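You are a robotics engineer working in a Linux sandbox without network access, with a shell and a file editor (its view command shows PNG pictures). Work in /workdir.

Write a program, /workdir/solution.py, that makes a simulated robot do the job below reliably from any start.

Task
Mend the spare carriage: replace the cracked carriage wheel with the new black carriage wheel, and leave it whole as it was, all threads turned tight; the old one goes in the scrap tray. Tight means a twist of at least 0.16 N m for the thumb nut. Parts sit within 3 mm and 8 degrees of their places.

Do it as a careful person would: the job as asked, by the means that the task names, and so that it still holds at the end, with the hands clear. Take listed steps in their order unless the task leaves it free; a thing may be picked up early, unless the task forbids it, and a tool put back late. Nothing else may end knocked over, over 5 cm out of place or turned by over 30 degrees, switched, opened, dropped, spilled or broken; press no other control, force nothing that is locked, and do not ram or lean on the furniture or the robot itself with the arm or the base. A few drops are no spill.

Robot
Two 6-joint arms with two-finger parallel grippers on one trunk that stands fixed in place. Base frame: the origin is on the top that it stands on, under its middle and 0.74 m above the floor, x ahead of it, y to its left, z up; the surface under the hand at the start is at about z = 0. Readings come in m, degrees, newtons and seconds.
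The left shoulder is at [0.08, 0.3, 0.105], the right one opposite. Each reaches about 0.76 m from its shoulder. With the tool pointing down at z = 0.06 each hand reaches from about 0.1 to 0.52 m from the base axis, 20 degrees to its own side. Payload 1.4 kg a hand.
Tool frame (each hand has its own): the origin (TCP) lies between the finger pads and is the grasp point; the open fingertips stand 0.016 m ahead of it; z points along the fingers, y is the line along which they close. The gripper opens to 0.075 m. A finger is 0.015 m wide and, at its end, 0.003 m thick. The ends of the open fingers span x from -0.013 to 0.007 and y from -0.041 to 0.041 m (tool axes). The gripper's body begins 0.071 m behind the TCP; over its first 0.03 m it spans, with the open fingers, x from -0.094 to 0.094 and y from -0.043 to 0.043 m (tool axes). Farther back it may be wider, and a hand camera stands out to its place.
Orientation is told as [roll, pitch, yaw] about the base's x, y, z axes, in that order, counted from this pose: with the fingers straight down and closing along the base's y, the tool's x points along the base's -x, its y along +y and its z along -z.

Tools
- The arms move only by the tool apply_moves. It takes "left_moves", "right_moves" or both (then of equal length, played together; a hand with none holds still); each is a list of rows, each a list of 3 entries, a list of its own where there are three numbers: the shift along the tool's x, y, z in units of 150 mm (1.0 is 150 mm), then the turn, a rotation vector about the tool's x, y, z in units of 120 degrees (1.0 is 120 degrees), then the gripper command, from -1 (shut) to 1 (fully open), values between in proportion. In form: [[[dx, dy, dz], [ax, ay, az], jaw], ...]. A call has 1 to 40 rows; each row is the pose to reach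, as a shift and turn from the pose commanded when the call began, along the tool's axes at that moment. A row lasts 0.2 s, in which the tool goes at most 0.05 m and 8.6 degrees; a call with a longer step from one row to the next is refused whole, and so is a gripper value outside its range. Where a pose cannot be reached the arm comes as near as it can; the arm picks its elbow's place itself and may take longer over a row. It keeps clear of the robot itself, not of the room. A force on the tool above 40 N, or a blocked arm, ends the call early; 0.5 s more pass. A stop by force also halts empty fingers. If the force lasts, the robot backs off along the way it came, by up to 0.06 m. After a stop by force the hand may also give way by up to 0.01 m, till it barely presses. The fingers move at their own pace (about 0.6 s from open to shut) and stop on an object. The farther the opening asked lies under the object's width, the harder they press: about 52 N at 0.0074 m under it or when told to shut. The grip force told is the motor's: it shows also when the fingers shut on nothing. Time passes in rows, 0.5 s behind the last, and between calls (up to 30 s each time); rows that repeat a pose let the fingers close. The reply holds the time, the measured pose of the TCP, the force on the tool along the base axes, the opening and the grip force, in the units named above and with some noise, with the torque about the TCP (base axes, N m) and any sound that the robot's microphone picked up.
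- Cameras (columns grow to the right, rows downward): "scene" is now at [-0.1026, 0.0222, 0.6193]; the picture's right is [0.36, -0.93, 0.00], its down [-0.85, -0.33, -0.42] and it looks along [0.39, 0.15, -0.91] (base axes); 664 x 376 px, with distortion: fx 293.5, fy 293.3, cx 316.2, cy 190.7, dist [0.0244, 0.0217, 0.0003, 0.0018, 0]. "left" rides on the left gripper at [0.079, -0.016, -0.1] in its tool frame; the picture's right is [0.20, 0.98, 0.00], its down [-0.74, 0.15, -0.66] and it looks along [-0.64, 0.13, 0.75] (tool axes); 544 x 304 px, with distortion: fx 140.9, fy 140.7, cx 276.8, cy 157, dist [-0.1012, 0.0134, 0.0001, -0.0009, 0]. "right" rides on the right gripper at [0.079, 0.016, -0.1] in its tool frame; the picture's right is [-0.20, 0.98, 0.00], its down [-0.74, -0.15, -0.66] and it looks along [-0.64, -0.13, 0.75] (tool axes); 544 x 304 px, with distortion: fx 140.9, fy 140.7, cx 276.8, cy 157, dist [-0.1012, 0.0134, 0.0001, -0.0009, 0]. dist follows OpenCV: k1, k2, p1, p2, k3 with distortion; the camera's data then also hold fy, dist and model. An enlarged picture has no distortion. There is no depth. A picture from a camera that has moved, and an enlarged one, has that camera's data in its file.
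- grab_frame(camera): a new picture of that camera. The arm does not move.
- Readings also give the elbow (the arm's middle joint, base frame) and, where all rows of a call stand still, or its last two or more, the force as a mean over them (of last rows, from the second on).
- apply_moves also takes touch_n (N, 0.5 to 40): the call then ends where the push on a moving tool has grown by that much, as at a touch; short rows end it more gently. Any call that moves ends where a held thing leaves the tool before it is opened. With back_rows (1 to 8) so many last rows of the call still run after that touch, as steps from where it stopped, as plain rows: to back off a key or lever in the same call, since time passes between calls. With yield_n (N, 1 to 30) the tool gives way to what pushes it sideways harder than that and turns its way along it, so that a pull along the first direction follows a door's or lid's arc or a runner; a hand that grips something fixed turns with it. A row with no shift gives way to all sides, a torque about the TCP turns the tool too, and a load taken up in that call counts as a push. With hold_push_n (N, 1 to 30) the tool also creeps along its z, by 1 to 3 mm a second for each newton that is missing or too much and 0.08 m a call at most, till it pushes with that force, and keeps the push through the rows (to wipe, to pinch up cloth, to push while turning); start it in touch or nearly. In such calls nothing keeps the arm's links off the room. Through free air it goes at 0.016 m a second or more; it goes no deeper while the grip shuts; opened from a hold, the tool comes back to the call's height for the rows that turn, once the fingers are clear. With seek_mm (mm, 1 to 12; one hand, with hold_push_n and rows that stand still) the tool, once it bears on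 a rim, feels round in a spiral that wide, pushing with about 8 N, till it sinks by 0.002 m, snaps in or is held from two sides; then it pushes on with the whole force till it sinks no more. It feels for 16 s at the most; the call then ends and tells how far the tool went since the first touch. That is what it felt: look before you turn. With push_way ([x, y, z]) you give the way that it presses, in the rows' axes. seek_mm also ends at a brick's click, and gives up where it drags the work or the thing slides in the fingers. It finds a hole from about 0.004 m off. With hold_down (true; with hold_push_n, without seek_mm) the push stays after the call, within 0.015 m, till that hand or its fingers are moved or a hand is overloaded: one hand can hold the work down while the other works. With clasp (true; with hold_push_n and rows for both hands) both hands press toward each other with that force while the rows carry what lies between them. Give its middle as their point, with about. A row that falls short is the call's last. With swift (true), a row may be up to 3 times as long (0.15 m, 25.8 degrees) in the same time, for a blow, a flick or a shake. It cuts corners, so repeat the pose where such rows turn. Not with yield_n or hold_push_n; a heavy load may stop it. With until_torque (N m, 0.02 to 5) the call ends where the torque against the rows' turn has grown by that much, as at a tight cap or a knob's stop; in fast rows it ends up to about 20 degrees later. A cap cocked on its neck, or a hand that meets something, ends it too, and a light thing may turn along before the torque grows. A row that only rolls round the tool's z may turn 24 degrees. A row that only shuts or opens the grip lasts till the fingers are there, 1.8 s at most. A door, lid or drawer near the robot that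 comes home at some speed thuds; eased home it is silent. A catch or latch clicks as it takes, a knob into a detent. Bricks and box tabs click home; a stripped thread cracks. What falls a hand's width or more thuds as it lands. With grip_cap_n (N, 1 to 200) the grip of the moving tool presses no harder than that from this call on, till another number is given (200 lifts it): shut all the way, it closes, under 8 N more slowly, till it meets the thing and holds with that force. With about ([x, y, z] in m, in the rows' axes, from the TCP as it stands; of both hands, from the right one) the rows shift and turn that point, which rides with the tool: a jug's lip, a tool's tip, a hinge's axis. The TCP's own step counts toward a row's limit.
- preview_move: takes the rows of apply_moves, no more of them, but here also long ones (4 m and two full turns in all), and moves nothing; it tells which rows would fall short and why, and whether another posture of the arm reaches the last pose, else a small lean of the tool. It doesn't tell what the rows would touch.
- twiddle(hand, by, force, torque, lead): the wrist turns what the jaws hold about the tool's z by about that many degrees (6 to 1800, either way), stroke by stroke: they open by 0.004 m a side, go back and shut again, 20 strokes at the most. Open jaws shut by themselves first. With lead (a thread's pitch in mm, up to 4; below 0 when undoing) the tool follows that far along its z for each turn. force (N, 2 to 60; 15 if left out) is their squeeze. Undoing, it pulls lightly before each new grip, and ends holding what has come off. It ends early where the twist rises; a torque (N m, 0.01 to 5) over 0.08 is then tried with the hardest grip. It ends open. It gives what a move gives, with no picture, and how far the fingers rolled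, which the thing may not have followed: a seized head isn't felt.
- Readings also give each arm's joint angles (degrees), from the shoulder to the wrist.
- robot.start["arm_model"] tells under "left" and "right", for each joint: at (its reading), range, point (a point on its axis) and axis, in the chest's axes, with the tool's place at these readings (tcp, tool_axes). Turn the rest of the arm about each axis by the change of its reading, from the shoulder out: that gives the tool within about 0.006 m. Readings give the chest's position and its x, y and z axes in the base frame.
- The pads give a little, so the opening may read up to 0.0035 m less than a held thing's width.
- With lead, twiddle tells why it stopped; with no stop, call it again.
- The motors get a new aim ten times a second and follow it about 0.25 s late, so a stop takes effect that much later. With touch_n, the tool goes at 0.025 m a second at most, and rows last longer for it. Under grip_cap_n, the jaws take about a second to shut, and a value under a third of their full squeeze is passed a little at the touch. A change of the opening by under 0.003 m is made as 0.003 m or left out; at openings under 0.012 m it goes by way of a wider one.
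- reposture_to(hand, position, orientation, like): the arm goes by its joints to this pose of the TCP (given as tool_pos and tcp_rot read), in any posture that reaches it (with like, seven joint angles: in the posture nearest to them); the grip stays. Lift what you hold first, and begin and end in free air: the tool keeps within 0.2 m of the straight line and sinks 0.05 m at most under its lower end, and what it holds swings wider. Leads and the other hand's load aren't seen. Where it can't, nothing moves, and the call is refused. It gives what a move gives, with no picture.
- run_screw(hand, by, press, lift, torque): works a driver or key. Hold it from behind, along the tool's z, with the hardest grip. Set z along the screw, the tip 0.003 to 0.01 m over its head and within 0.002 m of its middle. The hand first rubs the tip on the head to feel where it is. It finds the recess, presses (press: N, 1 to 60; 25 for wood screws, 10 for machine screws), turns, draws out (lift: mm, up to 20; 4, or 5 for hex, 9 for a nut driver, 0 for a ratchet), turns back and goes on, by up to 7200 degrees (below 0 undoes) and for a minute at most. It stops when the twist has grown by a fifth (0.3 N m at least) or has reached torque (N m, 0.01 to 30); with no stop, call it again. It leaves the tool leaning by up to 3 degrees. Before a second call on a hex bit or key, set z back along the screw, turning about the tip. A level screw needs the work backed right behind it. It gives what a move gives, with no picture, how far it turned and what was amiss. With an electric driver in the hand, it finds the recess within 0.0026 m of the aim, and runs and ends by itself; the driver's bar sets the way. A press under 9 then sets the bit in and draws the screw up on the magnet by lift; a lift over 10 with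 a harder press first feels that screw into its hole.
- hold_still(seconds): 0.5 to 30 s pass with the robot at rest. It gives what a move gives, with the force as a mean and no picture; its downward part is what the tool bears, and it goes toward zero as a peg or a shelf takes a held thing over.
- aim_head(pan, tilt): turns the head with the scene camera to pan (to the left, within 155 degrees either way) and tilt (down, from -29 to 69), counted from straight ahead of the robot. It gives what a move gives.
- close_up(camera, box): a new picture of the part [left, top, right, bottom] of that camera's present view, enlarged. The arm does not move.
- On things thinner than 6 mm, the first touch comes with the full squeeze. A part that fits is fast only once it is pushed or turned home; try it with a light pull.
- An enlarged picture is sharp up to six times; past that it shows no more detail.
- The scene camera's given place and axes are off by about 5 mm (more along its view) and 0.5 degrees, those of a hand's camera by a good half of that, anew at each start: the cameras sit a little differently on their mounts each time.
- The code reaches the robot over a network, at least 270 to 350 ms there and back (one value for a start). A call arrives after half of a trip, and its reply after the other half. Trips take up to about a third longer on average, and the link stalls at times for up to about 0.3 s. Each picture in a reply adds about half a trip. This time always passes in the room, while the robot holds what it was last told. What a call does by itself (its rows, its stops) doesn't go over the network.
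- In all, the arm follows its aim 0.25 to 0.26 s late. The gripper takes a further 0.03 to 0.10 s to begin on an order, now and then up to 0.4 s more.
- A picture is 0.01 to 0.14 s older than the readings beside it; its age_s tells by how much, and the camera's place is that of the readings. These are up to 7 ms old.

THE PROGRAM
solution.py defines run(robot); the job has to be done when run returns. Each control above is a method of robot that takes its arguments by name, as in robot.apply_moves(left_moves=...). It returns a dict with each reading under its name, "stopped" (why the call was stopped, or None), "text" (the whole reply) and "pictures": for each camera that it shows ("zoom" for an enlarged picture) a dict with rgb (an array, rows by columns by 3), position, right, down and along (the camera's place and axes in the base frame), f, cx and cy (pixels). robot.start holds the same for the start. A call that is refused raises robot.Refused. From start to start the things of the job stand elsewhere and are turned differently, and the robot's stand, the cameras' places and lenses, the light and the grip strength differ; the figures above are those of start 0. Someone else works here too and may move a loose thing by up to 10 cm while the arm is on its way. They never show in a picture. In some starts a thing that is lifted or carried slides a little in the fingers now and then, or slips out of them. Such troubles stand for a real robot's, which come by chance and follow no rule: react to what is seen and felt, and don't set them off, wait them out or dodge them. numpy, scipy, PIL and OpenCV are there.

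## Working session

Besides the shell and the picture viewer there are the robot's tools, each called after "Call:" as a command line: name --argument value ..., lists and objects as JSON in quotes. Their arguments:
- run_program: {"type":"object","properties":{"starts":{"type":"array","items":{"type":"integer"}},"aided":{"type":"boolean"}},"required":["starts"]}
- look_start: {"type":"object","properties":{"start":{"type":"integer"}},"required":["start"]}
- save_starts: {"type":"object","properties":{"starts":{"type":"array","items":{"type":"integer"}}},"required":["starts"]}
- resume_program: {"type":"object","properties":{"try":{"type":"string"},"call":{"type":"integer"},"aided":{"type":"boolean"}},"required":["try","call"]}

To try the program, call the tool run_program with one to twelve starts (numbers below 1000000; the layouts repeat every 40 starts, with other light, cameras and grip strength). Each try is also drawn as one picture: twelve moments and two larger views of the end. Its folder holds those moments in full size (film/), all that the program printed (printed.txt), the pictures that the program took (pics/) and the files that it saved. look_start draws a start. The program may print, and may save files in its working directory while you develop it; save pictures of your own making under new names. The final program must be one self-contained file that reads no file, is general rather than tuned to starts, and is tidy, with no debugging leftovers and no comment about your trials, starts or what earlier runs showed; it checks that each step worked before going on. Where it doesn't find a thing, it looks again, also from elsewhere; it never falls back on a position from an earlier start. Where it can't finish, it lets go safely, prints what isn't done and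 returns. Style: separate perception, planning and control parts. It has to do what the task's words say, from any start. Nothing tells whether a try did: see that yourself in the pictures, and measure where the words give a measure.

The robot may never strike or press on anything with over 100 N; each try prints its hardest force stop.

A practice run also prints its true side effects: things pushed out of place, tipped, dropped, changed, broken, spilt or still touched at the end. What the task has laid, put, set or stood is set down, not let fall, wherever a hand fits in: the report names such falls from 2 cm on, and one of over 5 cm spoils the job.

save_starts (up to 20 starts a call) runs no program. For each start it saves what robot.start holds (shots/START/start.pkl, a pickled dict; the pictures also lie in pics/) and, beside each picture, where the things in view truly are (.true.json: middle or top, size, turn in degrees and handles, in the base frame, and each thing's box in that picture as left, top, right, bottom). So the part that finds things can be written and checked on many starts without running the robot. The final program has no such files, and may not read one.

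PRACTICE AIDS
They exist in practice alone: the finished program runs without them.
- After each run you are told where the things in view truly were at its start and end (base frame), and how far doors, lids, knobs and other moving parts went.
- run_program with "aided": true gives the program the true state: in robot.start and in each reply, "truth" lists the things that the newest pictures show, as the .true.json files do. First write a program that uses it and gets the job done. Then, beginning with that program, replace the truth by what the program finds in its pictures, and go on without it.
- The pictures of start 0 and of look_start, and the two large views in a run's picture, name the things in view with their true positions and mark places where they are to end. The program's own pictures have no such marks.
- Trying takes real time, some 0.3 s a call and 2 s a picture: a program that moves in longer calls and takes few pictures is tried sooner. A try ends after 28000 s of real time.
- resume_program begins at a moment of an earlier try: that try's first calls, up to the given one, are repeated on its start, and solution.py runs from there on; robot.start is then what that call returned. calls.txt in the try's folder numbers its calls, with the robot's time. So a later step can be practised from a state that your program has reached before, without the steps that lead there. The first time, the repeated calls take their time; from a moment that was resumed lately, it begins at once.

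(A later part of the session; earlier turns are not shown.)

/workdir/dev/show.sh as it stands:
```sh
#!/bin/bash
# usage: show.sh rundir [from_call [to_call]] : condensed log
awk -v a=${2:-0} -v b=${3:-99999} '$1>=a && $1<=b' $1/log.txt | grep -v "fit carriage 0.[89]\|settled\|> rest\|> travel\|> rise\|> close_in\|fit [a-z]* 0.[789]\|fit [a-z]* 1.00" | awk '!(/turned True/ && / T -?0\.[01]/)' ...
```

```bash
cd /workdir && cat src/d_scene.py src/c_fit.py
```

```text
# ======================================================================
# Perception: the scene
# ======================================================================

def close_up(robot, camera, wide, points, margin=10, least=90, most=380):
    """An enlarged picture of the part of a camera's view that holds points (in its frame)."""
    size = np.array([wide.width, wide.height], float)
    pixels = np.clip(wide.project(points), 0, size)
    low, high = pixels.min(0) - margin, pixels.max(0) + margin
    half = np.clip(((high - low) / size).max() * size[0], least, most) * size / size[0] / 2
    middle = np.clip((low + high) / 2, half, size - half)
    box = [int(round(v)) for v in (*(middle - half), *(middle + half))]
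    return Picture(robot.close_up(camera=camera, box=box)["pictures"]["zoom"])


def on_level(eye, ray, z):
    """Where a ray from the eye meets a height."""
    return eye + ray * (z - eye[2]) / min(ray[2], -1e-6)


class Overview:
    """A picture of the table. 'body' is a model of the robot; 'seeds' are points that mostly show bare table."""

    BEFORE_THE_TRUNK = np.array([(x, y, 0.0) for x in np.arange(0.09, 0.26, 0.01) for y in np.arange(-0.18, 0.181, 0.01)])

    def __init__(self, picture, camera, body, seeds=BEFORE_THE_TRUNK):
        self.picture, self.to_camera = picture, inverse(camera)
        self.body = placed(body, self.to_camera)
        self.hidden = picture.outline(self.body) > 0
        logs = picture.logs(cv2.GaussianBlur(picture.rgb, (0, 0), 0.8))
        steep = np.hypot(*np.gradient(logs, axis=(0, 1))).max(-1)
        seeds, shown = self.pixels(seeds)
        seeds = tuple(index[shown | ~shown.any()] for index in seeds)
        table = np.median(logs[seeds], 0)
        self.tint = logs - table
        warmth = (self.tint @ (1, 0, -1)) / max(table[0] - table[2], 0.2)
        plain = (np.abs(warmth) < 0.5) & (np.abs(self.tint @ (1, -2, 1)) < 0.13) & ~self.hidden
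        plain &= steep < max(0.03, 4.0 * np.median(steep[seeds]))
        self.plain = cv2.morphologyEx(plain.astype(np.uint8), cv2.MORPH_OPEN, np.ones((5, 5), np.uint8)) > 0
        labels = cv2.connectedComponents(self.plain.astype(np.uint8), connectivity=4)[1]
        self.table = self.plain & np.isin(labels, np.flatnonzero(np.bincount(labels[seeds]) > 15))

    def pixels(self, points):
        """Row and column of points, and whether the picture shows them."""
        points = moved(self.to_camera, points)
        pixels = self.picture.project(points)
        u, v = np.clip(pixels, 0, (self.picture.width - 1, self.picture.height - 1)).round().astype(int).T
        return (v, u), self.picture.inside(pixels) & (points[:, 2] > 0.05) & ~self.hidden[v, u]

    def outline(self, model, margin=0):
        mask = self.picture.outline(placed(model, self.to_camera))
        return cv2.dilate(mask, np.ones((2 * margin + 1,) * 2, np.uint8)) > 0

    def spots(self, kind, known, most=5):
        """Places on the table where a thing of this kind may stand, the likeliest first."""
        weights, step, size, height = kind.look
        cell, corner, cells = 3 * MM, np.array([0.0, -0.75, height]), (275, 500)
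        points = corner + cell * np.c_[np.indices(cells).reshape(2, -1).T, np.zeros(np.prod(cells))]
        pixels, shown = self.pixels(points)
        strange = shown & ~(self.plain | self.outline(known + TRUNK, 1))[pixels]
        strength = np.clip((self.tint @ weights - step[0]) / (step[1] - step[0]), 0, 1)[pixels] * strange
        clutter = np.where(shown, strange, 0.5)

        def mean_between(values, inner, outer):
            steps = np.arange(-int(outer / cell), int(outer / cell) + 1) * cell
            radii = np.hypot(*np.meshgrid(steps, steps))
            ring = ((radii >= inner) & (radii <= outer)).astype(np.float32)
            return cv2.filter2D(values.reshape(cells).astype(np.float32), -1, ring / ring.sum())

        score = mean_between(strength, 0, size) * (1.05 - mean_between(clutter, 1.5 * size + 0.012, 2 * size + 0.03)) ** 2
        score = cv2.GaussianBlur(score, (0, 0), 0.3 * size / cell)
        peaks = np.flatnonzero((score == ndimage.maximum_filter(score, int(3 * size / cell))) & (score > 0.02))
        return list(points[peaks[np.argsort(-score.ravel()[peaks])][:most]] * (1, 1, 0))

    def examine(self, robot, kind, spot, known):
        """Enlarge a spot and fit the kind's model there; gives the fit and the pose on the table."""
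        guess = self.to_camera @ upright(spot)
        around = circle_points(kind.radius * 1.25, kind.height / 2, np.linspace(0, 2 * np.pi, 12))
        picture = close_up(robot, "scene", self.picture, moved(guess, around), least=self.picture.width / 6)
        reach = int(min(max(0.017, 0.4 * kind.radius) * picture.focal / guess[2, 3], 75))
        doubt = spread((0.03, 0.03, 0.006), (0.7, 0.7, 0.01 if kind.round else 8.0))
        fit = Fit(picture, kind.model, guess, doubt, self.body + placed(known, self.to_camera)).solve(reach, kind.turns)
        pose, eye = picture.pose @ fit.pose, picture.pose[:3, 3]
        return fit, upright(on_level(eye, pose[:3, 3] - eye, 0.0), heading(pose))

    def find(self, robot, kind, known, near=None):
        """The fit and pose of a thing of this kind that is not among the known things, or None; 'near' is a pose."""
        spots = self.spots(kind, known)
        if near is not None:
            spots.sort(key=lambda spot: np.linalg.norm(spot[:2] - near[:2, 3]) > 0.16)
        for spot in spots:
            fit, pose = self.examine(robot, kind, spot, known)
            if fit.share > 0.65 and fit.count >= 0.45 * len(fit.samples(fit.pose, with_hidden=True)):
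                return fit, pose
        return None


def palest_post(fit):
    """The post whose wheel is the palest in a fit of the whole carriage: the cracked wheel is not black."""
    picture, shades = fit.picture, []
    canvas = picture.paint(np.zeros_like(fit.covered), placed(fit.model, fit.pose), itertools.count(1))
    for post in POSTS:
        tyre = next(k for k, (_, at) in enumerate(fit.model, 1) if np.allclose(at[:3, 3], (*post, WHEEL_SEAT)))
        shown = cv2.erode((canvas == tyre).astype(np.uint8), np.ones((3, 3), np.uint8)) > 0
        shades.append(np.median(picture.rgb[shown].mean(1)) if shown.sum() > 10 else 0.0)
    return int(np.argmax(shades))


class Room:
    """What the overviews show of the room: where the table is free, and what stands on it.

    Where the table does not show, something is taken to stand, as tall as it may be.
    """

    CELL, CORNER, CELLS = 0.01, np.array([-0.15, -0.85, 0.0]), (111, 171, 41)

    def __init__(self, overviews, known):
        points = self.CORNER + self.CELL * np.indices(self.CELLS).reshape(3, -1).T
        clear, taken, free = (np.zeros(self.CELLS, bool) for _ in range(3))
        for view in overviews:
            pixels, shown = view.pixels(points)
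            explained = view.outline(known + TRUNK, 5)
            plain = cv2.dilate(view.plain.astype(np.uint8), np.ones((5, 5), np.uint8)) > 0
            clear |= (shown & (plain | explained)[pixels]).reshape(self.CELLS)
            free |= (shown & view.table[pixels]).reshape(self.CELLS)
            taken |= shown.reshape(self.CELLS)
        solid = taken[..., :1] & ~np.logical_or.accumulate(clear, 2)
        self.distances = self.CELL * (ndimage.distance_transform_edt(~solid) - ndimage.distance_transform_edt(solid))
        self.elbow_room = self.CELL * ndimage.distance_transform_edt(free[..., 0])

    def clearance(self, points):
        """How far points are from whatever stands in the room; below zero within it."""
        cells = np.moveaxis((points - self.CORNER) / self.CELL, -1, 0)
        return ndimage.map_coordinates(self.distances, cells, order=1, mode="nearest")

    def elbow_room_at(self, points):
        """How far the bare table reaches round points."""
        cells = np.moveaxis((points - self.CORNER)[..., :2] / self.CELL, -1, 0)
        return ndimage.map_coordinates(self.elbow_room, cells, order=1)

    def free_spots(self, radius):
        """Places on the table with that much bare table all round."""
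        cells = 2 * np.argwhere(self.elbow_room[::2, ::2] > radius)
        return self.CORNER + self.CELL * np.c_[cells, np.zeros(len(cells))]


class Part:
    """A loose thing. 'seat' is its place in the carriage's frame, 'lift' how far it stands over that.

    'place' is "carriage", "table", "tray", "hand", "astray" (tipped, or on something else) or "lost";
    'pose' is where it was last known to be; 'tried' are the poses of the tool that have not got hold of it.
    """

    def __init__(self, kind, seat=None):
        self.kind, self.seat, self.pose, self.lift, self.tight = kind, seat, None, 0.0, True
        self.place, self.tried = "lost" if seat is None else "carriage", []

    def regard_on_edge(self):
        """Think of a tipped round part as standing on its edge."""
        self.kind, stand = self.kind.on_edge()
        self.pose = self.pose @ spin("z", bearing(self.pose[2, :2]) - 90.0) @ inverse(stand)


class Bench:
    """Where the things are, as far as that is known. 'shunned' is a model of places where a part could not be put."""

    def __init__(self):
        self.carriage, self.room, self.shunned = None, None, []
        self.tray, self.new_wheel = Part(TRAY_KIND), Part(NEW_WHEEL_KIND)
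        self.nuts, self.top_plate = self.on_posts([NUT_KIND] * 3, NUT_SEAT), Part(TOP_PLATE_KIND, shift(z=TOP_PLATE_SEAT))
        self.cracked_wheel, self.spacer, self.parts = None, None, []

    @staticmethod
    def on_posts(kinds, z):
        return [Part(kind, shift(*post, z)) for kind, post in zip(kinds, POSTS)]

    def set_carriage(self, pose, cracked_post):
        wheels = self.on_posts([CRACKED_WHEEL_KIND if k == cracked_post else NEW_WHEEL_KIND for k in range(3)], WHEEL_SEAT)
        spacers = self.on_posts([SPACER_KIND] * 3, SPACER_SEAT)
        self.carriage, self.cracked_wheel, self.spacer = pose, wheels[cracked_post], spacers[cracked_post]
        self.new_wheel.seat = self.cracked_wheel.seat
        self.parts = [self.tray, self.new_wheel, *wheels, *spacers, self.top_plate, *self.nuts]

    def pose_of(self, part, like=None):
        """A part's pose; a round one may be thought of as turned like another pose."""
        pose = self.carriage @ shift(z=part.lift) @ part.seat if part.place == "carriage" else part.pose
        return turned_like(pose, like) if part.kind.round and like is not None else pose

    def note_found(self, part, pose):
        """Note where a lost part lies: scrapped, flat on the table and on its own, or astray."""
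        in_tray = np.abs(moved(inverse(self.tray.pose) @ pose, part.kind.point)) < (*(TRAY_HALF - 10 * MM), TRAY_RIM)
        alone = Boxes(self.things()).clearance(moved(pose, part.kind.footprint)).min() > 5 * MM
        if part is self.cracked_wheel and in_tray.all():
            part.place, part.pose = "tray", pose
        elif alone and tilt(pose) < 12.0 and pose[2, 3] < 7 * MM:
            part.place, part.pose = "table", upright(pose[:3, 3] * (1, 1, 0), heading(pose))
        else:
            part.place, part.pose = "astray", pose

    def over_nest(self, points, margin=0.0):
        """Whether any of the points is over the carriage's nest."""
        return bool(self.parts) and (np.abs(moved(inverse(self.carriage), points)[:, :2]) < NEST_HALF + margin).all(1).any()

    def carriage_model(self, unsure=None, without=None):
        """The carriage as it is now, in its own frame; the edges of an unsure part are not to be trusted."""
        def model(part):
            faint = part is unsure or part.kind in (SPACER_KIND, CRACKED_WHEEL_KIND)
            return masked(part.kind.model) if faint else part.kind.model

        return make_carriage([(model(part), shift(z=part.lift) @ part.seat) for part in self.parts
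                              if part.place == "carriage" and part is not without])

    def things_like(self, kind):
        """A model of the known parts that might be taken for one of this kind."""
        return [entry for part in self.parts if part.kind.width == kind.width and part.place not in ("lost", "hand")
                for entry in placed(part.kind.model, self.pose_of(part))]

    def things_over(self, z, without=None):
        """A model of what reaches over a height."""
        return [(piece, at) for piece, at in self.things(without) if moved(at, piece.hull)[:, 2].max() > z]

    def things(self, without=None, hollow=False):
        """A model of all that is known on the table; 'hollow' gives the tray as its walls."""
        model = placed(NEST + self.carriage_model(without=without), self.carriage) if self.parts else []
        for part in self.parts:
            if part.place in ("table", "tray", "astray") and part is not without:
                model += placed(TRAY_WALLS if hollow and part is self.tray else part.kind.model, part.pose)
        return model

# ======================================================================
# Perception: fitting models to pictures
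# ======================================================================

class Picture:
    """A picture with its camera. 'pose' is the camera's place as the robot reads it."""

    def __init__(self, shot):
        self.rgb = cv2.GaussianBlur(np.asarray(shot["rgb"], np.float32), (0, 0), 0.7)
        self.height, self.width = self.rgb.shape[:2]
        self.focal, self.centre = float(shot["f"]), np.array([shot["cx"], shot["cy"]], float)
        axes = np.array([shot["right"], shot["down"], shot["along"]], float).T
        self.pose = frame(Rotation.from_matrix(axes).as_matrix(), shot["position"])
        self.distortion = np.array(shot.get("dist", np.zeros(5)), float)
        self.floor = 0.06 * float(np.percentile(self.rgb, 80)) + 2.0

    def logs(self, rgb):
        return np.log(rgb + self.floor)

    def soft_logs(self):
        return cv2.GaussianBlur(self.logs(self.rgb), (0, 0), 1.6)

    def project(self, points):
        """Pixels of points given in the camera's frame."""
        flat = points[..., :2] / np.maximum(points[..., 2:], 0.01)
        if self.distortion.any():
            squared = np.minimum((flat ** 2).sum(-1, keepdims=True), 6.0)
            flat = flat * (1 + self.distortion[0] * squared + self.distortion[1] * squared ** 2)
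        return flat * self.focal + self.centre

    def rays(self, pixels):
        """Directions of pixels in the camera's frame."""
        matrix = np.array([[self.focal, 0, self.centre[0]], [0, self.focal, self.centre[1]], [0, 0, 1]])
        flat = cv2.undistortPoints(np.array(pixels, float).reshape(-1, 1, 2), matrix, self.distortion)[:, 0]
        return np.c_[flat, np.ones(len(flat))]

    def inside(self, pixels, margin=0):
        return ((pixels >= margin) & (pixels <= (self.width - 1 - margin, self.height - 1 - margin))).all(-1)

    def colours(self, pixels):
        pixels = np.asarray(pixels, np.float32)
        return cv2.remap(self.rgb, pixels[..., 0], pixels[..., 1], cv2.INTER_LINEAR, borderMode=cv2.BORDER_REPLICATE)

    def paint(self, canvas, model, values):
        """Fill the outlines of a model that is given in the camera's frame."""
        for (piece, at), value in zip(model, values):
            if len(piece.hull):
                points = moved(at, piece.hull)
                if points[:, 2].max() > 0.02:
                    pixels = np.clip(self.project(points), -8000, 8000).round().astype(np.int32)
                    cv2.fillConvexPoly(canvas, cv2.convexHull(pixels), value)
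        return canvas

    def outline(self, model):
        return self.paint(np.zeros((self.height, self.width), np.uint8), model, itertools.repeat(1))


def spread(metres, degrees):
    """How far off a guessed pose may be, along and about its own three axes."""
    return np.r_[np.broadcast_to(metres, 3), np.radians(np.broadcast_to(degrees, 3))]


class Fit:
    """Fits a model's edges to a picture. Poses lead from the model to the camera.

    'cover' is a model, in the camera's frame, of what stands in front.
    """

    def __init__(self, picture, model, guess, doubt, cover=()):
        self.picture, self.model, self.guess, self.doubt = picture, model, guess, doubt
        self.covered = picture.outline(cover)
        self.pose, self.share, self.count, self.covariance = guess, 0.0, 0, np.diag(doubt ** 2)

    def samples(self, pose, with_hidden=False):
        """The model's edge samples that show at this pose."""
        eye = inverse(pose)[:3, 3]
        from_above = moved(inverse(self.model[0][1]), eye)[2] > 0
        model, rows, layers = self.model if from_above else self.model[::-1], [], []
        for layer, (piece, at) in enumerate(model, 1):
            edges = piece.edges(moved(inverse(at), eye))
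            rows.append(np.c_[moved(at, edges[:, :3]), edges[:, 3:6] @ at[:3, :3].T, edges[:, 6]])
            layers.append(np.full(len(edges), layer))
        rows, layers = np.vstack(rows), np.concatenate(layers)
        picture = self.picture
        canvas = picture.paint(np.zeros_like(self.covered), placed(model, pose), itertools.count(1))
        if not with_hidden:
            canvas[self.covered > 0] = 255
        canvas = cv2.dilate(canvas, np.ones((7, 7), np.uint8))
        points = moved(pose, rows[:, :3])
        pixels = picture.project(points)
        within = picture.inside(pixels, 3)
        u, v = np.clip(pixels, 0, (picture.width - 1, picture.height - 1)).astype(int).T
        return rows[(points[:, 2] > 0.03) & np.where(within, canvas[v, u] <= layers, with_hidden)]

    def in_picture(self, rows, pose):
        """Pixels and outward normals of edge samples."""
        pixels = self.picture.project(moved(pose, rows[:, :3]))
        along = unit(self.picture.project(moved(pose, rows[:, :3] + 1e-4 * rows[:, 3:6])) - pixels)
        return pixels, np.c_[-along[:, 1], along[:, 0]]

    @staticmethod
    def agreement(kinds, step):
        """How well a step in log colour suits each kind of edge (1: fully)."""
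        signed = np.einsum("n...c,nc->n...", step, CONTRAST_WEIGHTS[kinds])
        unsigned = np.abs(step).max(-1) / CONTRASTS["any"][1]
        return np.where((kinds == ANY).reshape((-1,) + (1,) * (signed.ndim - 1)), unsigned, signed)

    def merits(self, rows, pixels, normals):
        """How well edge samples suit the picture when they lie at each of several sets of pixels."""
        picture, sides, shown = self.picture, [], True
        for offset in (-3.0 * normals, 3.0 * normals):
            spots = (pixels + offset[:, None]).round().astype(int)
            u, v = np.clip(spots[..., 0], 0, picture.width - 1), np.clip(spots[..., 1], 0, picture.height - 1)
            shown = shown & (u == spots[..., 0]) & (v == spots[..., 1]) & (self.covered[v, u] == 0)
            sides.append(picture.soft_logs[v, u])
        merit = np.clip(self.agreement(rows[:, 6].astype(int), sides[0] - sides[1]), -0.5, 1.0)
        return np.where(shown, merit, 0.15)

    @staticmethod
    def weakest_side(merits, normals):
        """The mean merit of the edge samples on the side of a model where that is least."""
        weights = np.maximum(circle_points(1.0, 0.0, np.radians(np.arange(0, 360, 45)))[:, :2] @ normals.T, 0.0) ** 4
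        return ((weights @ merits + 0.5).T / (weights.sum(1) + 1.0)).min(-1)

    def search(self, reach, turns, scales, keep=3):
        """The best poses among those that show the model up to 'reach' pixels elsewhere."""
        steps = np.arange(-reach, reach + 1, 2 if reach < 50 else 3).astype(int)
        shifts = np.stack(np.meshgrid(steps, steps), -1).reshape(-1, 2)
        found = []
        for turn, scale in itertools.product(turns, scales):
            pose = frame(self.guess[:3, :3], self.guess[:3, 3] * scale) @ spin("z", turn)
            rows = self.samples(pose, with_hidden=True)
            rows = rows[::max(1, len(rows) // 130)]
            if len(rows) < 8:
                continue
            pixels, normals = self.in_picture(rows, pose)
            score, middle = self.merits(rows, pixels[:, None] + shifts, normals).mean(0), pixels.mean(0)
            for _ in range(keep):
                best = int(np.argmax(score))
                before, after = unit(self.picture.rays([middle, middle + shifts[best]]))
                found.append((score[best], from_twist(np.r_[0, 0, 0, np.cross(before, after)]) @ pose))
                score[np.abs(shifts - shifts[best]).max(1) < 9] = -9.0
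        return [pose for _, pose in sorted(found, key=lambda item: -item[0])[:keep]]

    def at(self, guess):
        """The same fit, from another guess."""
        other = copy.copy(self)
        other.guess = guess
        return other

    def slide(self, shifts, keep=3):
        """Scores and fits from the best of the guesses that shifts along its own axes give."""
        rows = self.samples(self.guess, with_hidden=True)
        rows = rows[::max(1, len(rows) // 30)]
        points = moved(self.guess, rows[:, :3])[:, None] + shifts @ self.guess[:3, :3].T
        normals = self.in_picture(rows, self.guess)[1]
        merits = self.merits(rows, self.picture.project(points), normals)
        score, found = merits.mean(0) + self.weakest_side(merits, normals), []
        for _ in range(keep):
            best = shifts[np.argmax(score)]
            found.append((score.max(), self.at(self.guess @ shift(*best))))
            score[np.abs(shifts - best).max(1) < 8 * MM] = -9.0
        return found

    def nearest_edges(self, rows, pixels, normals, reach):
        """For each sample, how far along its normal the most likely edge lies, and its merit."""
        offsets = np.arange(-reach - 3.0, reach + 3.01, 0.5)
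        profile = self.picture.colours(pixels[:, None] + offsets[None, :, None] * normals[:, None])
        logs = self.picture.logs(profile)
        slope = np.linalg.norm(profile[:, 2:] - profile[:, :-2], axis=-1)[:, 3:-3]
        merit = self.agreement(rows[:, 6].astype(int), logs[:, :-8] - logs[:, 8:])[:, 1:-1]
        before, here, after = slope[:, :-2], slope[:, 1:-1], slope[:, 2:]
        offsets = offsets[5:-5]
        merit = np.where((here >= before) & (here > after), np.clip(merit, 0, 1.5), 0.0)
        best = np.argmax(merit * np.exp(-0.5 * (offsets / reach) ** 2), 1)
        pick = np.arange(len(rows)), best
        bend = np.minimum(before[pick] - 2 * here[pick] + after[pick], -1e-6)
        fine = np.clip(0.25 * (before[pick] - after[pick]) / bend, -0.25, 0.25)
        return offsets[best] + fine, np.minimum(merit[pick], 1.0)

    def refine(self, pose, reaches=(9, 6, 4, 3, 2)):
        """Draw the model onto the picture's edges; gives (share of edges met, their number, pose, covariance)."""
        prior, grain = np.diag(self.doubt ** -2.0), max(1.0, 0.25 * MM * self.picture.focal / max(pose[2, 3], 0.05))
        for reach in np.maximum(reaches, round(2 * grain)):
            rows = self.samples(pose)
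            if len(rows) < 10:
                return 0.0, 0, pose, np.diag(self.doubt ** 2)
            pixels, normals = self.in_picture(rows, pose)
            offsets, merit = self.nearest_edges(rows, pixels, normals, reach)
            targets = pixels + offsets[:, None] * normals
            for _ in range(4):
                points = moved(pose, rows[:, :3])
                miss = ((targets - self.picture.project(points)) * normals).sum(1)
                across = -(normals * points[:, :2]).sum(1) / points[:, 2]
                pull = (np.c_[normals, across] * (self.picture.focal / points[:, 2:])) @ pose[:3, :3]
                slopes = np.c_[pull, np.cross(rows[:, :3], pull)]
                weights = np.where(merit > 0.25, merit, 0.0) / (1 + (miss / (0.35 * reach)) ** 2) ** 2 / 1.5
                normal_matrix = slopes.T @ (weights[:, None] * slopes) + prior
                off_guess = to_twist(inverse(self.guess) @ pose)
                pose = pose @ from_twist(np.linalg.solve(normal_matrix, slopes.T @ (weights * miss) - prior @ off_guess))
        met = (merit > 0.3) & (np.abs(miss) < 1.3 * grain)
        return float(met.mean()), int(met.sum()), pose, np.linalg.inv(normal_matrix)

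    def support(self):
        """How much of the picture speaks for the fit."""
        return self.count * (1.0 + self.share)

    def quality(self):
        """The share of edges met, held down where one side of the model is not met or much of it is hidden."""
        if self.count < 10:
            return 0.0
        rows = self.samples(self.pose)
        pixels, normals = self.in_picture(rows, self.pose)
        met = self.nearest_edges(rows, pixels, normals, 2)[1] > 0.3
        return min(self.share, self.weakest_side(met, normals) + 0.25,
                   self.count / (0.7 * len(self.samples(self.pose, with_hidden=True))))

    def solve(self, reach=0, turns=(0.0,), scales=(1.0,)):
        starts = [self.guess] + (self.search(reach, turns, scales) if reach else [])
        self.share, self.count, self.pose, self.covariance = max(
            (self.refine(start) for start in starts), key=lambda result: result[0] * result[1])
        return self
```

```bash
cd /workdir && dev/show.sh runs/021_start13 709 736 | cut -c1-250; dev/show.sh runs/021_start36 745 760 | cut -c1-250
```

```text
 709 1293.0 !! INJECT drop of spacer at [41. 64.4]
 711 1295.5 > recover left
 713 1297.7 > remove spacer(lost 0.0)
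 713 1297.7 > look_for left spacer(lost 0.0) 0.06 [452.9 243.6 130.8 h172 t20.0]
 716 1301.3 lift 0.321 believed 0.0
 716 1301.3 on post? True
 716 1301.3 looked spacer(carriage 0.0) [468.1 241.4 81.3 h40 t0.5]
 716 1301.3 > take left spacer(carriage 0.0) T(cost 0.8 lean 0 end [330.0 490.0 0.0 h35 t0.0])
 724 1318.0 !! TROUBLE the spacer is not gripped
 724 1318.0 > recover left
 726 1321.8 > recover right
 726 1321.8 > remove spacer(lost 0.0)
 726 1321.8 > look_for left spacer(lost 0.0) 0.06 [366.6 257.9 132.0 h172 t10.0]
 729 1324.0 fit spacer 0.43 30 d [-0.3 0.1 -5.4] [-0.5 -1.7 -0. ] sd [0.3 0.3 1. ] [1.4 1.3 0. ]
 729 1324.0 lift None believed 0.0
 729 1324.0 on post? False
 731 1324.0 fit spacerX 0.63 33 q0.58 d [-0.8 -0.1 1.1] [-1.3 6.5 2.7] sd [1.8 0.2 2.8] [ 0.9 1.5 16.7]
 732 1324.0 fit spacerX 0.38 30 q0.38 d [-0.5 -0.3 0.1] [-1.6 3.1 0.3] sd [0.9 0.2 1.2] [ 1. 1.1 19.8]
 733 1324.0 fit spacerX 0.69 27 q0.50 d [-0.2 0.5 0.7] [ 0.2 -0.4 3.3] sd [2. 1.2 2.5] [8.7 5.5 1.3]
 734 1324.0 fit spacerX 0.39 20 q0.39 d [ 0.1 2.5 -1.8] [10. -0.7 4.2] sd [1.6 0.9 2.2] [2.7 9.6 1.5]
 734 1324.0 seek spacer [364.3 258.2 32. ] 0.06 -> None TRUTH [('wheel spacer', array([443., 237., 14.]), 0), ('wheel spacer', array([443., 237., 38.]
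 734 1324.0 looked spacer(lost 0.0) [364.3 258.2 32.0 h-45 t0.0]
 745 1421.6 fit topplateX 0.89 143 q0.89 d [-0.3 0.4 1.7] [-0.3 0.9 -0. ] sd [0.3 0.1 0.7] [0.4 0.6 0.2]
 745 1421.6 seek top plate [362.1 112.3 80.5] 0.06 -> (array([364.8, 111.1, 23.9]), [-0.0, -0.0, 1.0]) TRUTH [('top plate', array([358., 116., 24.]), 
 745 1421.6 looked top plate(astray 0.0) [364.8 111.1 9.9 h5 t0.1]
 745 1421.6 > take left top plate(astray 0.0) T(cost 1.5 lean 5 end [310.0 310.0 0.0 h2 t0.0])
 748 1431.5 follow True [364.6 112.1 23.3] [0.0, -0.0, 1.0]
 751 1434.3 follow True [364.2 111. 24.2] [0.0, -0.0, 1.0]
 755 1441.1 fit carriage 0.51 55 d [ 0.8 -0.3 0.9] [-0.4 0. 0. ] sd [0.2 0.4 0.4] [0.3 0.4 0.2]
 756 1441.1 fit carriage 0.52 56 d [ 0.7 -0.3 0.9] [-0.4 0.1 0. ] sd [0.2 0.4 0.4] [0.3 0.4 0.2]
 757 1441.1 fit carriage 0.49 48 d [ 0.8 -0.2 0.5] [-0.5 0.1 0. ] sd [0.2 0.5 0.6] [0.4 0.5 0.2]
 757 1441.1 !! TROUBLE the hand camera does not show the carriage
 757 1441.1 > recover left
 759 1448.1 > recover right
 759 1448.1 > remove top plate(astray 0.0)
 759 1448.1 > take left top plate(astray 0.0) T(cost 7.4 lean 5 end [310.0 310.0 0.0 h2 t0.0])
```

```bash
cd /workdir && cat dev/trace.py && cat dev/picof.py && cat src/g_arm.py
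```

```text
import pickle, time, traceback
np.set_printoptions(precision=1,suppress=True,linewidth=220)
_LOG=open('log.txt','w'); _S={'calls':0,'t':0.0,'pic':0,'depth':0,'truth':None,'F':{}}
def log(*a):
    print('%4d %6.1f'%(_S['calls'],_S['t']),'  '*_S['depth'],*[round(float(x),3) if isinstance(x,(float,np.floating)) else x for x in a],file=_LOG,flush=True)
class _Spy:
    def __init__(s,r): s.r=r; s.start=r.start; s.Refused=r.Refused
    def __getattr__(s,name):
        def call(**k):
            _S['calls']+=1
            r=getattr(s.r,name)(**k); _S['t']=r.get('time_s',_S['t'])
            if r.get('truth'): _S['truth']=r['truth']
            for side in ('left','right'):
                if side+'_ft_force' in r: _S['F'][side]=r[side+'_ft_force']
            t=r.get('text',''); 
            if r.get('stopped'): log('!! STOP',name,r['stopped'])
            for l in t.split('\n'):
                if any(w in l.lower() for w in ('sound','heard','thud','crack','click','short')) and 'truth' not in l: log('!! TEXT',l[:200])
            return r
        return call
def _name(x):
    if isinstance(x,Part): return '%s(%s %.1f)'%(x.kind.name,x.place,x.lift*1e3)
    if isinstance(x,Kind): return x.name
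    if isinstance(x,Strokes): return 'S%d/%.0f..%.0f'%(x.lean,x.low,x.high)
    if isinstance(x,Transfer): return 'T(cost %.1f lean %d end %s)'%(x.cost,round(np.degrees(np.arctan2(x.grip[0,2],-x.grip[2,2]))),_name(x.end))
    if isinstance(x,np.ndarray) and x.shape==(4,4): return '[%.1f %.1f %.1f h%.0f t%.1f]'%(*(x[:3,3]*1e3),heading(x),min(tilt(x),180-tilt(x)))
    if isinstance(x,(float,np.floating)): return '%.4g'%x
    if isinstance(x,(int,str,bool)) or x is None: return str(x)
    return ''
def _wrap(cls,name,after=None,enter=True):
    f=getattr(cls,name)
    def g(self,*a,**k):
        if enter: log('>',name,self.arm.side if hasattr(self,'arm') else '',*[n for n in map(_name,a) if n])
        _S['depth']+=enter
        try: r=f(self,*a,**k)
        finally: _S['depth']-=enter
        if after: after(self,r,*a,**k)
        return r
    g.__name__=name; setattr(cls,name,g)
def _save(fit,tag):
    im=np.clip(fit.picture.rgb[:,:,::-1],0,255).astype(np.uint8).copy()
    cs,_=cv2.findContours(fit.covered,cv2.RETR_LIST,cv2.CHAIN_APPROX_SIMPLE); cv2.drawContours(im,cs,-1,(255,0,255),1)
    rows=fit.samples(fit.pose)
    if len(rows):
        px,n=fit.in_picture(rows,fit.pose); off,m=fit.nearest_edges(rows,px,n,2)
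        for p,o,k in zip(px,off,m): cv2.circle(im,(int(p[0]*16),int(p[1]*16)),16,(0,255,0) if k>.3 and abs(o)<1.3 else (0,0,255),-1,cv2.LINE_AA,4)
    cv2.putText(im,'%d %s %.2f %d'%(_S['calls'],tag,fit.share,fit.count),(3,im.shape[0]-5),0,0.5,(0,255,255),1)
    cv2.imwrite('f%04d_%s.jpg'%(_S['calls'],tag),im)
_KINDS=(TRAY_KIND,TOP_PLATE_KIND,NUT_KIND,SPACER_KIND,NEW_WHEEL_KIND,CRACKED_WHEEL_KIND); _FITS=[]
def _fit(self,fit,model,pose,*a,**k):
    tag=next((k.name.replace(' ','')+('' if k.model is model else 'X') for k in _KINDS if model[0][0] in (k.model[0][0],k.loose[0][0])),'carriage')
    d=to_twist(inverse(fit.guess)@fit.pose); sd=np.sqrt(np.diag(fit.covariance))
    log('fit',tag,'%.2f'%fit.share,fit.count,*(['q%.2f'%fit.quality()] if tag[-1]=='X' else []),'d',d[:3]*1e3,np.degrees(d[3:]),'sd',sd[:3]*1e3,np.degrees(sd[3:]))
    if fit.share<0.75 or tag not in('carriage','thumbnut'): _save(fit,tag)
def _exam(self,r,robot,kind,spot,known):
    log('examine',kind.name,spot*1e3,'%.2f'%r[0].share,r[0].count,_name(r[1])); _save(r[0],'scene')
def _state(tag):
    def f(self,r,*a,**k):
        arm=self if isinstance(self,Arm) else self.arm
        log(tag,_name(r),'tool',_name(arm.tool),'F',_S['F'].get(arm.side),'T',arm.twist,'o %.1f'%(arm.opening*1e3))
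    return f
def _settle(self,r,tool,*a,**k):
    e=pose_error(self.tool,tool); log('settled',e[:3]*1e3,np.degrees(e[3:]),'sag',self.sag)
def _hold(self,r): log('hold',_name(inverse(self.hold)),'part',_name(inverse(self.bench.carriage)@self.arm.tool@self.hold),'o %.1f'%(self.arm.opening*1e3),'F',_S['F'].get(self.arm.side))
def _room(self,r):
    R=self.bench.room; im=np.dstack([np.clip(R.elbow_room*2500,0,255),np.clip(R.distances[...,10]*1500,0,255),(R.distances[...,10]<0)*255]).astype(np.uint8)
    cv2.imwrite('room%04d.png'%_S['calls'],cv2.resize(im[::-1,::-1],None,fx=4,fy=4,interpolation=0))
def _survey(self,r):
    b=self.bench; log('carriage',_name(b.carriage),'cracked',b.cracked_wheel.seat[:2,3]*1e3,'tray',_name(b.tray.pose),'wheel',_name(b.new_wheel.pose))
    pickle.dump((self.robot.start,b.carriage,b.tray.pose,b.new_wheel.pose,[(v.picture,v.body) for v in self.overviews]) if False else
                dict(carriage=b.carriage,tray=b.tray.pose,wheel=b.new_wheel.pose,dist=b.room.distances.astype(np.float16),elbow=b.room.elbow_room.astype(np.float16)),open('survey.pkl','wb'))
for n in ('take','set_down','fit_on','unscrew','screw_down','close_in','rest','recover','travel','rise'): _wrap(Worker,n)
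_wrap(Worker,'tighten',_state('tightened')); _wrap(Worker,'turn',_state('turned'),False); _wrap(Worker,'swing_back',_state('swung'),False); _wrap(Worker,'pull_free',_state('pulled'),False); _wrap(Eye,'height_over_carriage',lambda s,r,p: log('height %.1f read %.1f'%(r*1e3,s.arm.read[2,3]*1e3)),False); _wrap(Worker,'release',_state('released'),False)
_wrap(Worker,'check_hold',_hold,False); _wrap(Arm,'settle',_settle,False); _wrap(Arm,'press',_state('pressed'),False)
_wrap(Arm,'calibrate',lambda s,r: s.calibrated or log('NOT CALIBRATED',s.side),False)
_wrap(Eye,'fit',_fit,False); _wrap(Eye,'lift_of',lambda s,r,n: log('lift',None if r is None else r*1e3,'believed',n.lift*1e3),False); _wrap(Overview,'examine',_exam,False)
for n in ('remove','scrap','install'): _wrap(Job,n)
def _truths(kind):
    key={'thumb nut':'nut','spacer':'spacer','top plate':'top plate','new wheel':'wheel','cracked wheel':'wheel'}[kind.name]
    return [(t['name'],np.array(t['centre'])*1e3,t.get('tilt')) for t in (_S['truth'] or []) if key in t['name'] and 'centre' in t]
def _seek(s,r,kind,spot,reach):
    log('seek',kind.name,spot*1e3,reach,'->',None if r is None else (moved(r,kind.height/2*UP)*1e3,r[:3,2].round(2).tolist()),'TRUTH',_truths(kind))
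_wrap(Eye,'seek',_seek,False); _wrap(Eye,'sees_on_post',lambda s,r,p: log('on post?',r),False); _wrap(Worker,'look_for',lambda s,r,p,*a: log('looked',_name(p),_name(p.pose)))
_wrap(Eye,'follow',lambda s,r,p: log('follow',r,moved(p.pose,p.kind.height/2*UP)*1e3,p.pose[:3,2].round(2).tolist()),False)
_wrap(Job,'survey',_survey); _wrap(Job,'map_room',_room,False); _wrap(Job,'note',lambda s,r,t: log('!! TROUBLE',str(t)),False)
_send=Arm.send; _D=open('sends.txt','w')
def _send2(self,commands,opening=None,**k):
    before=self.joints; r=_send(self,commands,opening,**k)
    if len(commands) and r:
        import sys
        print(_S['calls'],self.side,sys._getframe(2).f_code.co_name,int(self.jaw==-1),len(commands),*np.r_[before,commands[max(0,len(commands)-3)],commands[-1],self.play,self.sag,self.joints].round(3),file=_D,flush=True)
    return r
Arm.send=_send2
_run=run
def run(robot):
    t=time.process_time()
    try: _run(_Spy(robot))
    except Exception:
        log(traceback.format_exc()); raise
    log('END cpu',time.process_time()-t)
"""picof.py rundir call... : the picture files of close_up calls"""
import sys,glob,re
d=sys.argv[1]; calls=[int(l.split()[0]) for l in open(d+'/calls.txt') if 'close_up' in l]
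z=sorted(glob.glob(d+'/pics/*_zoom.png'),key=lambda p:int(re.search(r'(\d+)_zoom',p).group(1)))
assert len(z)==len(calls),(len(z),len(calls))
print(*[z[calls.index(int(c))] for c in sys.argv[2:]])


# ======================================================================
# Control: one arm
# ======================================================================

class Trouble(Exception):
    """A step did not work."""


class Drift:
    """Learns how far the tool truly lies from where it is read.

    A Gaussian process: offsets of the joints, the tool and the base, a part that
    varies smoothly with the posture, and a part that fades as the joints move on.
    """

    JOINT_OFFSETS = np.array([1.0, 1.5, 1.5, 2.0, 2.0, 4.0])
    BY_POSTURE = np.diag(spread(1.2 * MM, 0.2) ** 2)
    FADING = np.diag(spread(0.6 * MM, 0.1) ** 2)
    POSTURE_SPAN = np.array([30.0, 25.0, 35.0, 35.0, 30.0, 80.0])
    MEMORY = 90

    def __init__(self, chain):
        self.chain, self.records, self.travel = chain, [], 0.0

    def causes(self, joints):
        """What each of the steady offsets does to the tool's pose."""
        pose, slopes = self.chain.pose_and_slopes(joints)
        tool = np.zeros_like(slopes)
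        tool[..., :3, :3] = tool[..., 3:, 3:] = pose[..., :3, :3]
        base = np.zeros_like(slopes[..., :3]) + np.eye(6)[:, :3] * 6 * MM
        return np.concatenate([slopes * self.JOINT_OFFSETS, tool * spread(2 * MM, 0.7), base], -1)

    def nearness(self, joints):
        return np.exp(-0.5 * (((self.joints - joints[..., None, :]) / self.POSTURE_SPAN) ** 2).sum(-1))

    def freshness(self, travel):
        return np.exp(-np.abs(self.travels - np.asarray(travel)[..., None]) / 25.0)

    def add(self, joints, error, covariance):
        self.records = self.records[1 - self.MEMORY:] + [(joints, self.travel, error, covariance)]
        self.joints, self.travels, errors, covariances = (np.array(column) for column in zip(*self.records))
        causes = np.vstack(self.causes(self.joints))
        matrix = (causes @ causes.T + np.kron(self.nearness(self.joints), self.BY_POSTURE)
                  + np.kron(self.freshness(self.travels), self.FADING)
                  + linalg.block_diag(*(covariances + np.diag(spread(0.1 * MM, 0.05) ** 2))))
        weights = np.linalg.solve(matrix, errors.ravel())
        self.offsets, self.weights = causes.T @ weights, weights.reshape(-1, 6)

    def error(self, joints):
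        if not self.records:
            return np.zeros(np.shape(joints))
        return (self.causes(joints) @ self.offsets + self.nearness(joints) @ self.weights @ self.BY_POSTURE
                + self.freshness(self.travel) @ self.weights @ self.FADING)


class Arm:
    """Moves one arm in true poses, making up for its joints' friction and its readings' drift."""

    FULL_OPENING, SHUT = 0.075, 0.0
    ROW_SHIFT, ROW_TURN, CALL_ROWS = 0.046, 8.3, 40
    JOINT_PACES = np.array([0.35, 0.3, 0.4, 0.5, 0.8, 1.0])

    def __init__(self, robot, side):
        self.robot, self.side, self.chain = robot, side, Chain(robot.start, side)
        self.drift, self.joints = Drift(self.chain), self.chain.rest
        self.take_reading(robot.start)
        self.aim, self.jaw, self.in_step = self.read, 1.0, False
        self.play, self.sag = np.zeros(6), np.zeros(6)
        self.wide = Picture(robot.start["pictures"][side])
        self.mount, self.calibrated = inverse(self.read) @ self.wide.pose, False
        self.rest = self.chain.aloft(bearing(self.read[:2, 3] - self.chain.foot))

    # ---- state

    def take_reading(self, reply):
        def value(name):
            return reply[self.side + "_" + name]

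        self.stopped = reply.get("stopped")
        self.read = frame(Rotation.from_euler("xyz", value("tcp_rot"), degrees=True).as_matrix() @ FINGERS_DOWN,
                          value("tool_pos"))
        self.angles = [float(angle) for angle in value("joint angles")]
        joints = self.chain.joints_for(self.read, np.array(self.angles)[self.chain.moving])[0]
        self.drift.travel += np.abs(joints - self.joints).sum()
        self.joints, self.opening, self.twist = joints, value("opening"), value("torque")[2]

    @property
    def tool(self):
        """The true pose of the tool, as far as it is known."""
        return corrected(self.read, self.drift.error(self.joints))

    @property
    def camera(self):
        return self.tool @ self.mount

    def tool_at(self, joints):
        return corrected(self.chain.pose(joints), self.drift.error(joints))

    def joints_for(self, tool, seed=None, **options):
        """The joint readings that bring the tool truly to a pose, and how far they fall short."""
        joints, short = self.chain.joints_for(tool, seed, **options)
        for _ in range(2 if self.drift.records else 0):
            joints, short = self.chain.joints_for(corrected(tool, -self.drift.error(joints)), joints, **options)
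        return joints, short

    def postures_for(self, tools):
        """Postures for a series of poses, each reached from the one before."""
        postures = [self.joints]
        for first in range(0, len(tools), 4):
            postures += list(self.joints_for(np.array(tools[first:first + 4]), postures[-1])[0])
        return postures[1:]

    def lag(self, joints):
        """How far each joint trails its command; it grows with the weight that the joint bears."""
        reach = np.linalg.norm(self.chain.pose(joints)[:2, 3] - self.chain.foot)
        shoulder, elbow = (np.interp(reach, (0.2, 0.33, 0.43, 0.55), lags)
                           for lags in ((0.7, 0.97, 1.22, 1.6), (0.75, 0.8, 1.05, 1.1)))
        return np.array([0.38, shoulder, elbow, 0.75, 0.6, 0.7])

    # ---- commands: lists of joint postures, one a row

    def lead(self, postures):
        """Commands that take the joints through postures, each ahead of its joint by the joint's lag."""
        commands, last, lag = [], self.joints, self.lag(postures[-1])
        for joints in postures:
            self.play = np.clip(self.play + 8.0 * (joints - last), -lag, lag)
            commands.append(joints + self.play)
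            last = joints
        return commands

    def paced(self, postures, pace):
        """The way through postures in rows in which the wrist turns by 'pace' at most, the heavy joints by less."""
        way = np.array([self.joints, *postures])
        times = np.r_[0.0, np.cumsum((np.abs(np.diff(way, axis=0)) / (pace * self.JOINT_PACES)).max(1))]
        rows = np.linspace(0.0, times[-1], int(times[-1]) + 2)[1:]
        return np.array([np.interp(rows, times, angles) for angles in way.T]).T

    def tremor(self, end, rows, first=None):
        """Commands that shake off the joints' friction with a fading tremor at a posture, or on the way to it."""
        first = end if first is None else first
        sizes = np.linspace(2.8, 0.7, rows) * (-1) ** np.arange(rows)
        sizes[0] /= 2
        shares = np.minimum(1.0, np.arange(1, rows + 1) / (0.6 * rows))
        swing, self.play = self.lag(end) * (1, 1, -1, -1, 1, 1), np.zeros(6)
        return [first + share * (end - first) + size * swing for share, size in zip(shares, sizes)] + [end]

    def send(self, commands, opening=None, **options):
        """Set the fingers, then play the commands. False if the robot stopped early."""
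        if len(commands) and not self.in_step:
            if opening is not None:
                self.send([], opening)
            self.get_in_step()
        poses, last, pace = [], self.aim, 3 if options.get("swift") else 1
        if opening is not None:
            self.jaw = float(np.clip(2 * opening / self.FULL_OPENING - 1, -1, 1))
            poses.append(last)
        for pose in self.chain.pose(np.array(commands) + self.sag) if len(commands) else ():
            distance, angle = gap(last, pose)
            parts = int(max(distance / self.ROW_SHIFT, angle / self.ROW_TURN) / pace) + 1
            poses += [between(last, pose, k / parts) for k in range(1, parts + 1)]
            last = pose
        for first in range(0, len(poses), self.CALL_ROWS):
            batch = poses[first:first + self.CALL_ROWS]
            twists = [to_twist(inverse(self.aim) @ pose).round(7) for pose in batch]
            moves = [[(twist[:3] / 0.15).tolist(), (np.degrees(twist[3:]) / 120).tolist(), self.jaw] for twist in twists]
            reply = self.robot.apply_moves(**{self.side + "_moves": moves}, **options)
            self.take_reading(reply)
            self.aim = batch[-1]
            if self.stopped or "out of reach" in reply["text"]:
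                self.aim, self.play, self.in_step = self.read, np.zeros(6), False
                return not self.stopped and first + self.CALL_ROWS >= len(poses)
        return True

    def get_in_step(self):
        """Give the arm an absolute command where it stands, so that later relative ones are exact."""
        aim = self.read
        angles = Rotation.from_matrix(aim[:3, :3] @ FINGERS_DOWN).as_euler("xyz", degrees=True)
        try:
            self.take_reading(self.robot.reposture_to(hand=self.side, position=aim[:3, 3].tolist(),
                                                      orientation=angles.tolist(), like=self.angles))
        except self.robot.Refused:
            return
        self.aim, self.in_step = aim, not self.stopped

    # ---- moves

    def move(self, commands, opening=None, **options):
        """A move that is meant to run to its end."""
        if not self.send(commands, opening, **options):
            raise Trouble(self.stopped or "a pose is out of reach")

    def line(self, tool, pace=6 * MM, start=None):
        """Postures along a straight line; 'pace' is the way of one row."""
        start = self.tool if start is None else start
        distance, angle = gap(start, tool)
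        rows = int(max(distance / pace, angle / 6.0)) + 1
        return self.postures_for([between(start, tool, k / rows) for k in range(1, rows + 1)])

    def glide(self, tool, pace=6 * MM, start=None, opening=None):
        self.move(self.lead(self.line(tool, pace, start)), opening)

    def settle(self, tool, rows=12):
        """In free air, go to a pose and come to rest there; learns how the joints hang back."""
        postures = self.line(tool)
        self.move(self.lead(postures) + self.tremor(postures[-1], rows))
        miss = postures[-1] - self.joints
        if np.abs(miss).max() > 2.0:
            self.in_step = False
        else:
            self.sag = np.clip(self.sag + 0.35 * np.clip(miss, -0.6, 0.6), -1.5, 1.5)

    def press(self, tool, start, rows=20):
        """Tremble on the way to a pose that may lie beyond what the hand touches."""
        first, end = self.postures_for([start, tool])
        self.move(self.tremor(end, rows, first))

    # ---- the hand camera

    def close_up(self, points, margin=10):
        """An enlarged picture round points given in the camera's frame."""
        points = points[points[:, 2] > 0.25 * np.linalg.norm(points, axis=1)]
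        if not len(points):
            raise Trouble("the thing to look at is out of the hand camera's view")
        return close_up(self.robot, self.side, self.wide, points, margin)

    def calibrate(self):
        """Find how the camera sits on the hand from the fingertips' outlines."""
        if not self.calibrated:
            guess = inverse(self.mount)
            tips = np.array([(0.0, side * self.opening / 2, z) for side in (1, -1) for z in (-10 * MM, FINGERTIP)])
            fit = Fit(self.close_up(moved(guess, tips), 14), make_fingertips(self.opening), guess, spread(4 * MM, 0.3))
            if fit.solve(30, scales=(0.96, 1.0, 1.04)).share > 0.85:
                self.mount, self.calibrated = inverse(fit.pose), True

    def learn_pose(self, fit, thing, doubt=np.zeros(6)):
        """Take in a fit of a thing whose pose is known up to a doubt: it tells where the tool truly is."""
        tool = thing @ inverse(fit.pose) @ inverse(self.mount)
        lever = moved(inverse(thing), tool[:3, 3])
        spreading = np.kron(np.eye(2), thing[:3, :3]) @ np.block(
            [[np.eye(3), np.cross(np.eye(3), lever).T], [np.zeros((3, 3)), np.eye(3)]])
        covariance = 2.0 * fit.covariance + np.diag(doubt ** 2)
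        self.drift.add(self.joints, pose_error(tool, self.read), spreading @ covariance @ spreading.T)
```

```bash
cd /workdir && grep -n "^ 71[3-6] " runs/021_start13/log.txt | cut -c1-200; ls runs/021_start13/f071* runs/021_start13/f0729*; grep -h "fit spacer " runs/01[89]_start*/log.txt runs/021*/log.txt | awk '{for(i=1;i<=NF;i++) if($i=="spacer"){print $(i+1), $(i+2)}}' | sort -n | awk '{b=int($1*20)/20; c[b]++} END{for(k in c) print k, c[k]}' | sort -n
```

```text
821: 713 1297.7  > remove  spacer(lost 0.0)
822: 713 1297.7    > rest right
823: 713 1297.7    > look_for left spacer(lost 0.0) 0.06 [452.9 243.6 130.8 h172 t20.0]
824: 713 1297.7      > travel left [452.9 243.6 130.8 h172 t20.0] 0.075
825: 715 1301.3      fit carriage 0.98 139 d [ 1.1 -1.6  0.2] [ 0.5 -0.2  0.3] sd [0.2 0.1 0.4] [0.5 0.4 0.2]
826: 716 1301.3      fit spacer 1.00 13 d [ 0.4 -0.2  0.3] [ 0.9  1.9 -0. ] sd [0.3 0.3 2.4] [1.8 1.5 0. ]
827: 716 1301.3      lift 0.321 believed 0.0
828: 716 1301.3      on post? True
829: 716 1301.3    looked spacer(carriage 0.0) [468.1 241.4 81.3 h40 t0.5]
830: 716 1301.3    > rest right
831: 716 1301.3    > take left spacer(carriage 0.0) T(cost 0.8 lean 0 end [330.0 490.0 0.0 h35 t0.0])
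832: 716 1301.3      > close_in left spacer(carriage 0.0) [0.0 0.0 18.5 h180 t0.0] [364.6 258.0 32.0 h-8 t0.0]
833: 716 1301.3        > travel left [364.6 258.0 97.5 h172 t0.0] 0.033
runs/021_start13/f0716_spacer.jpg
runs/021_start13/f0729_spacer.jpg
0 1
0.3 2
0.35 9
0.4 10
0.45 2
0.5 1
0.6 1
0.7 3
0.75 11
0.8 18
0.85 16
0.9 32
0.95 58
1 87
```

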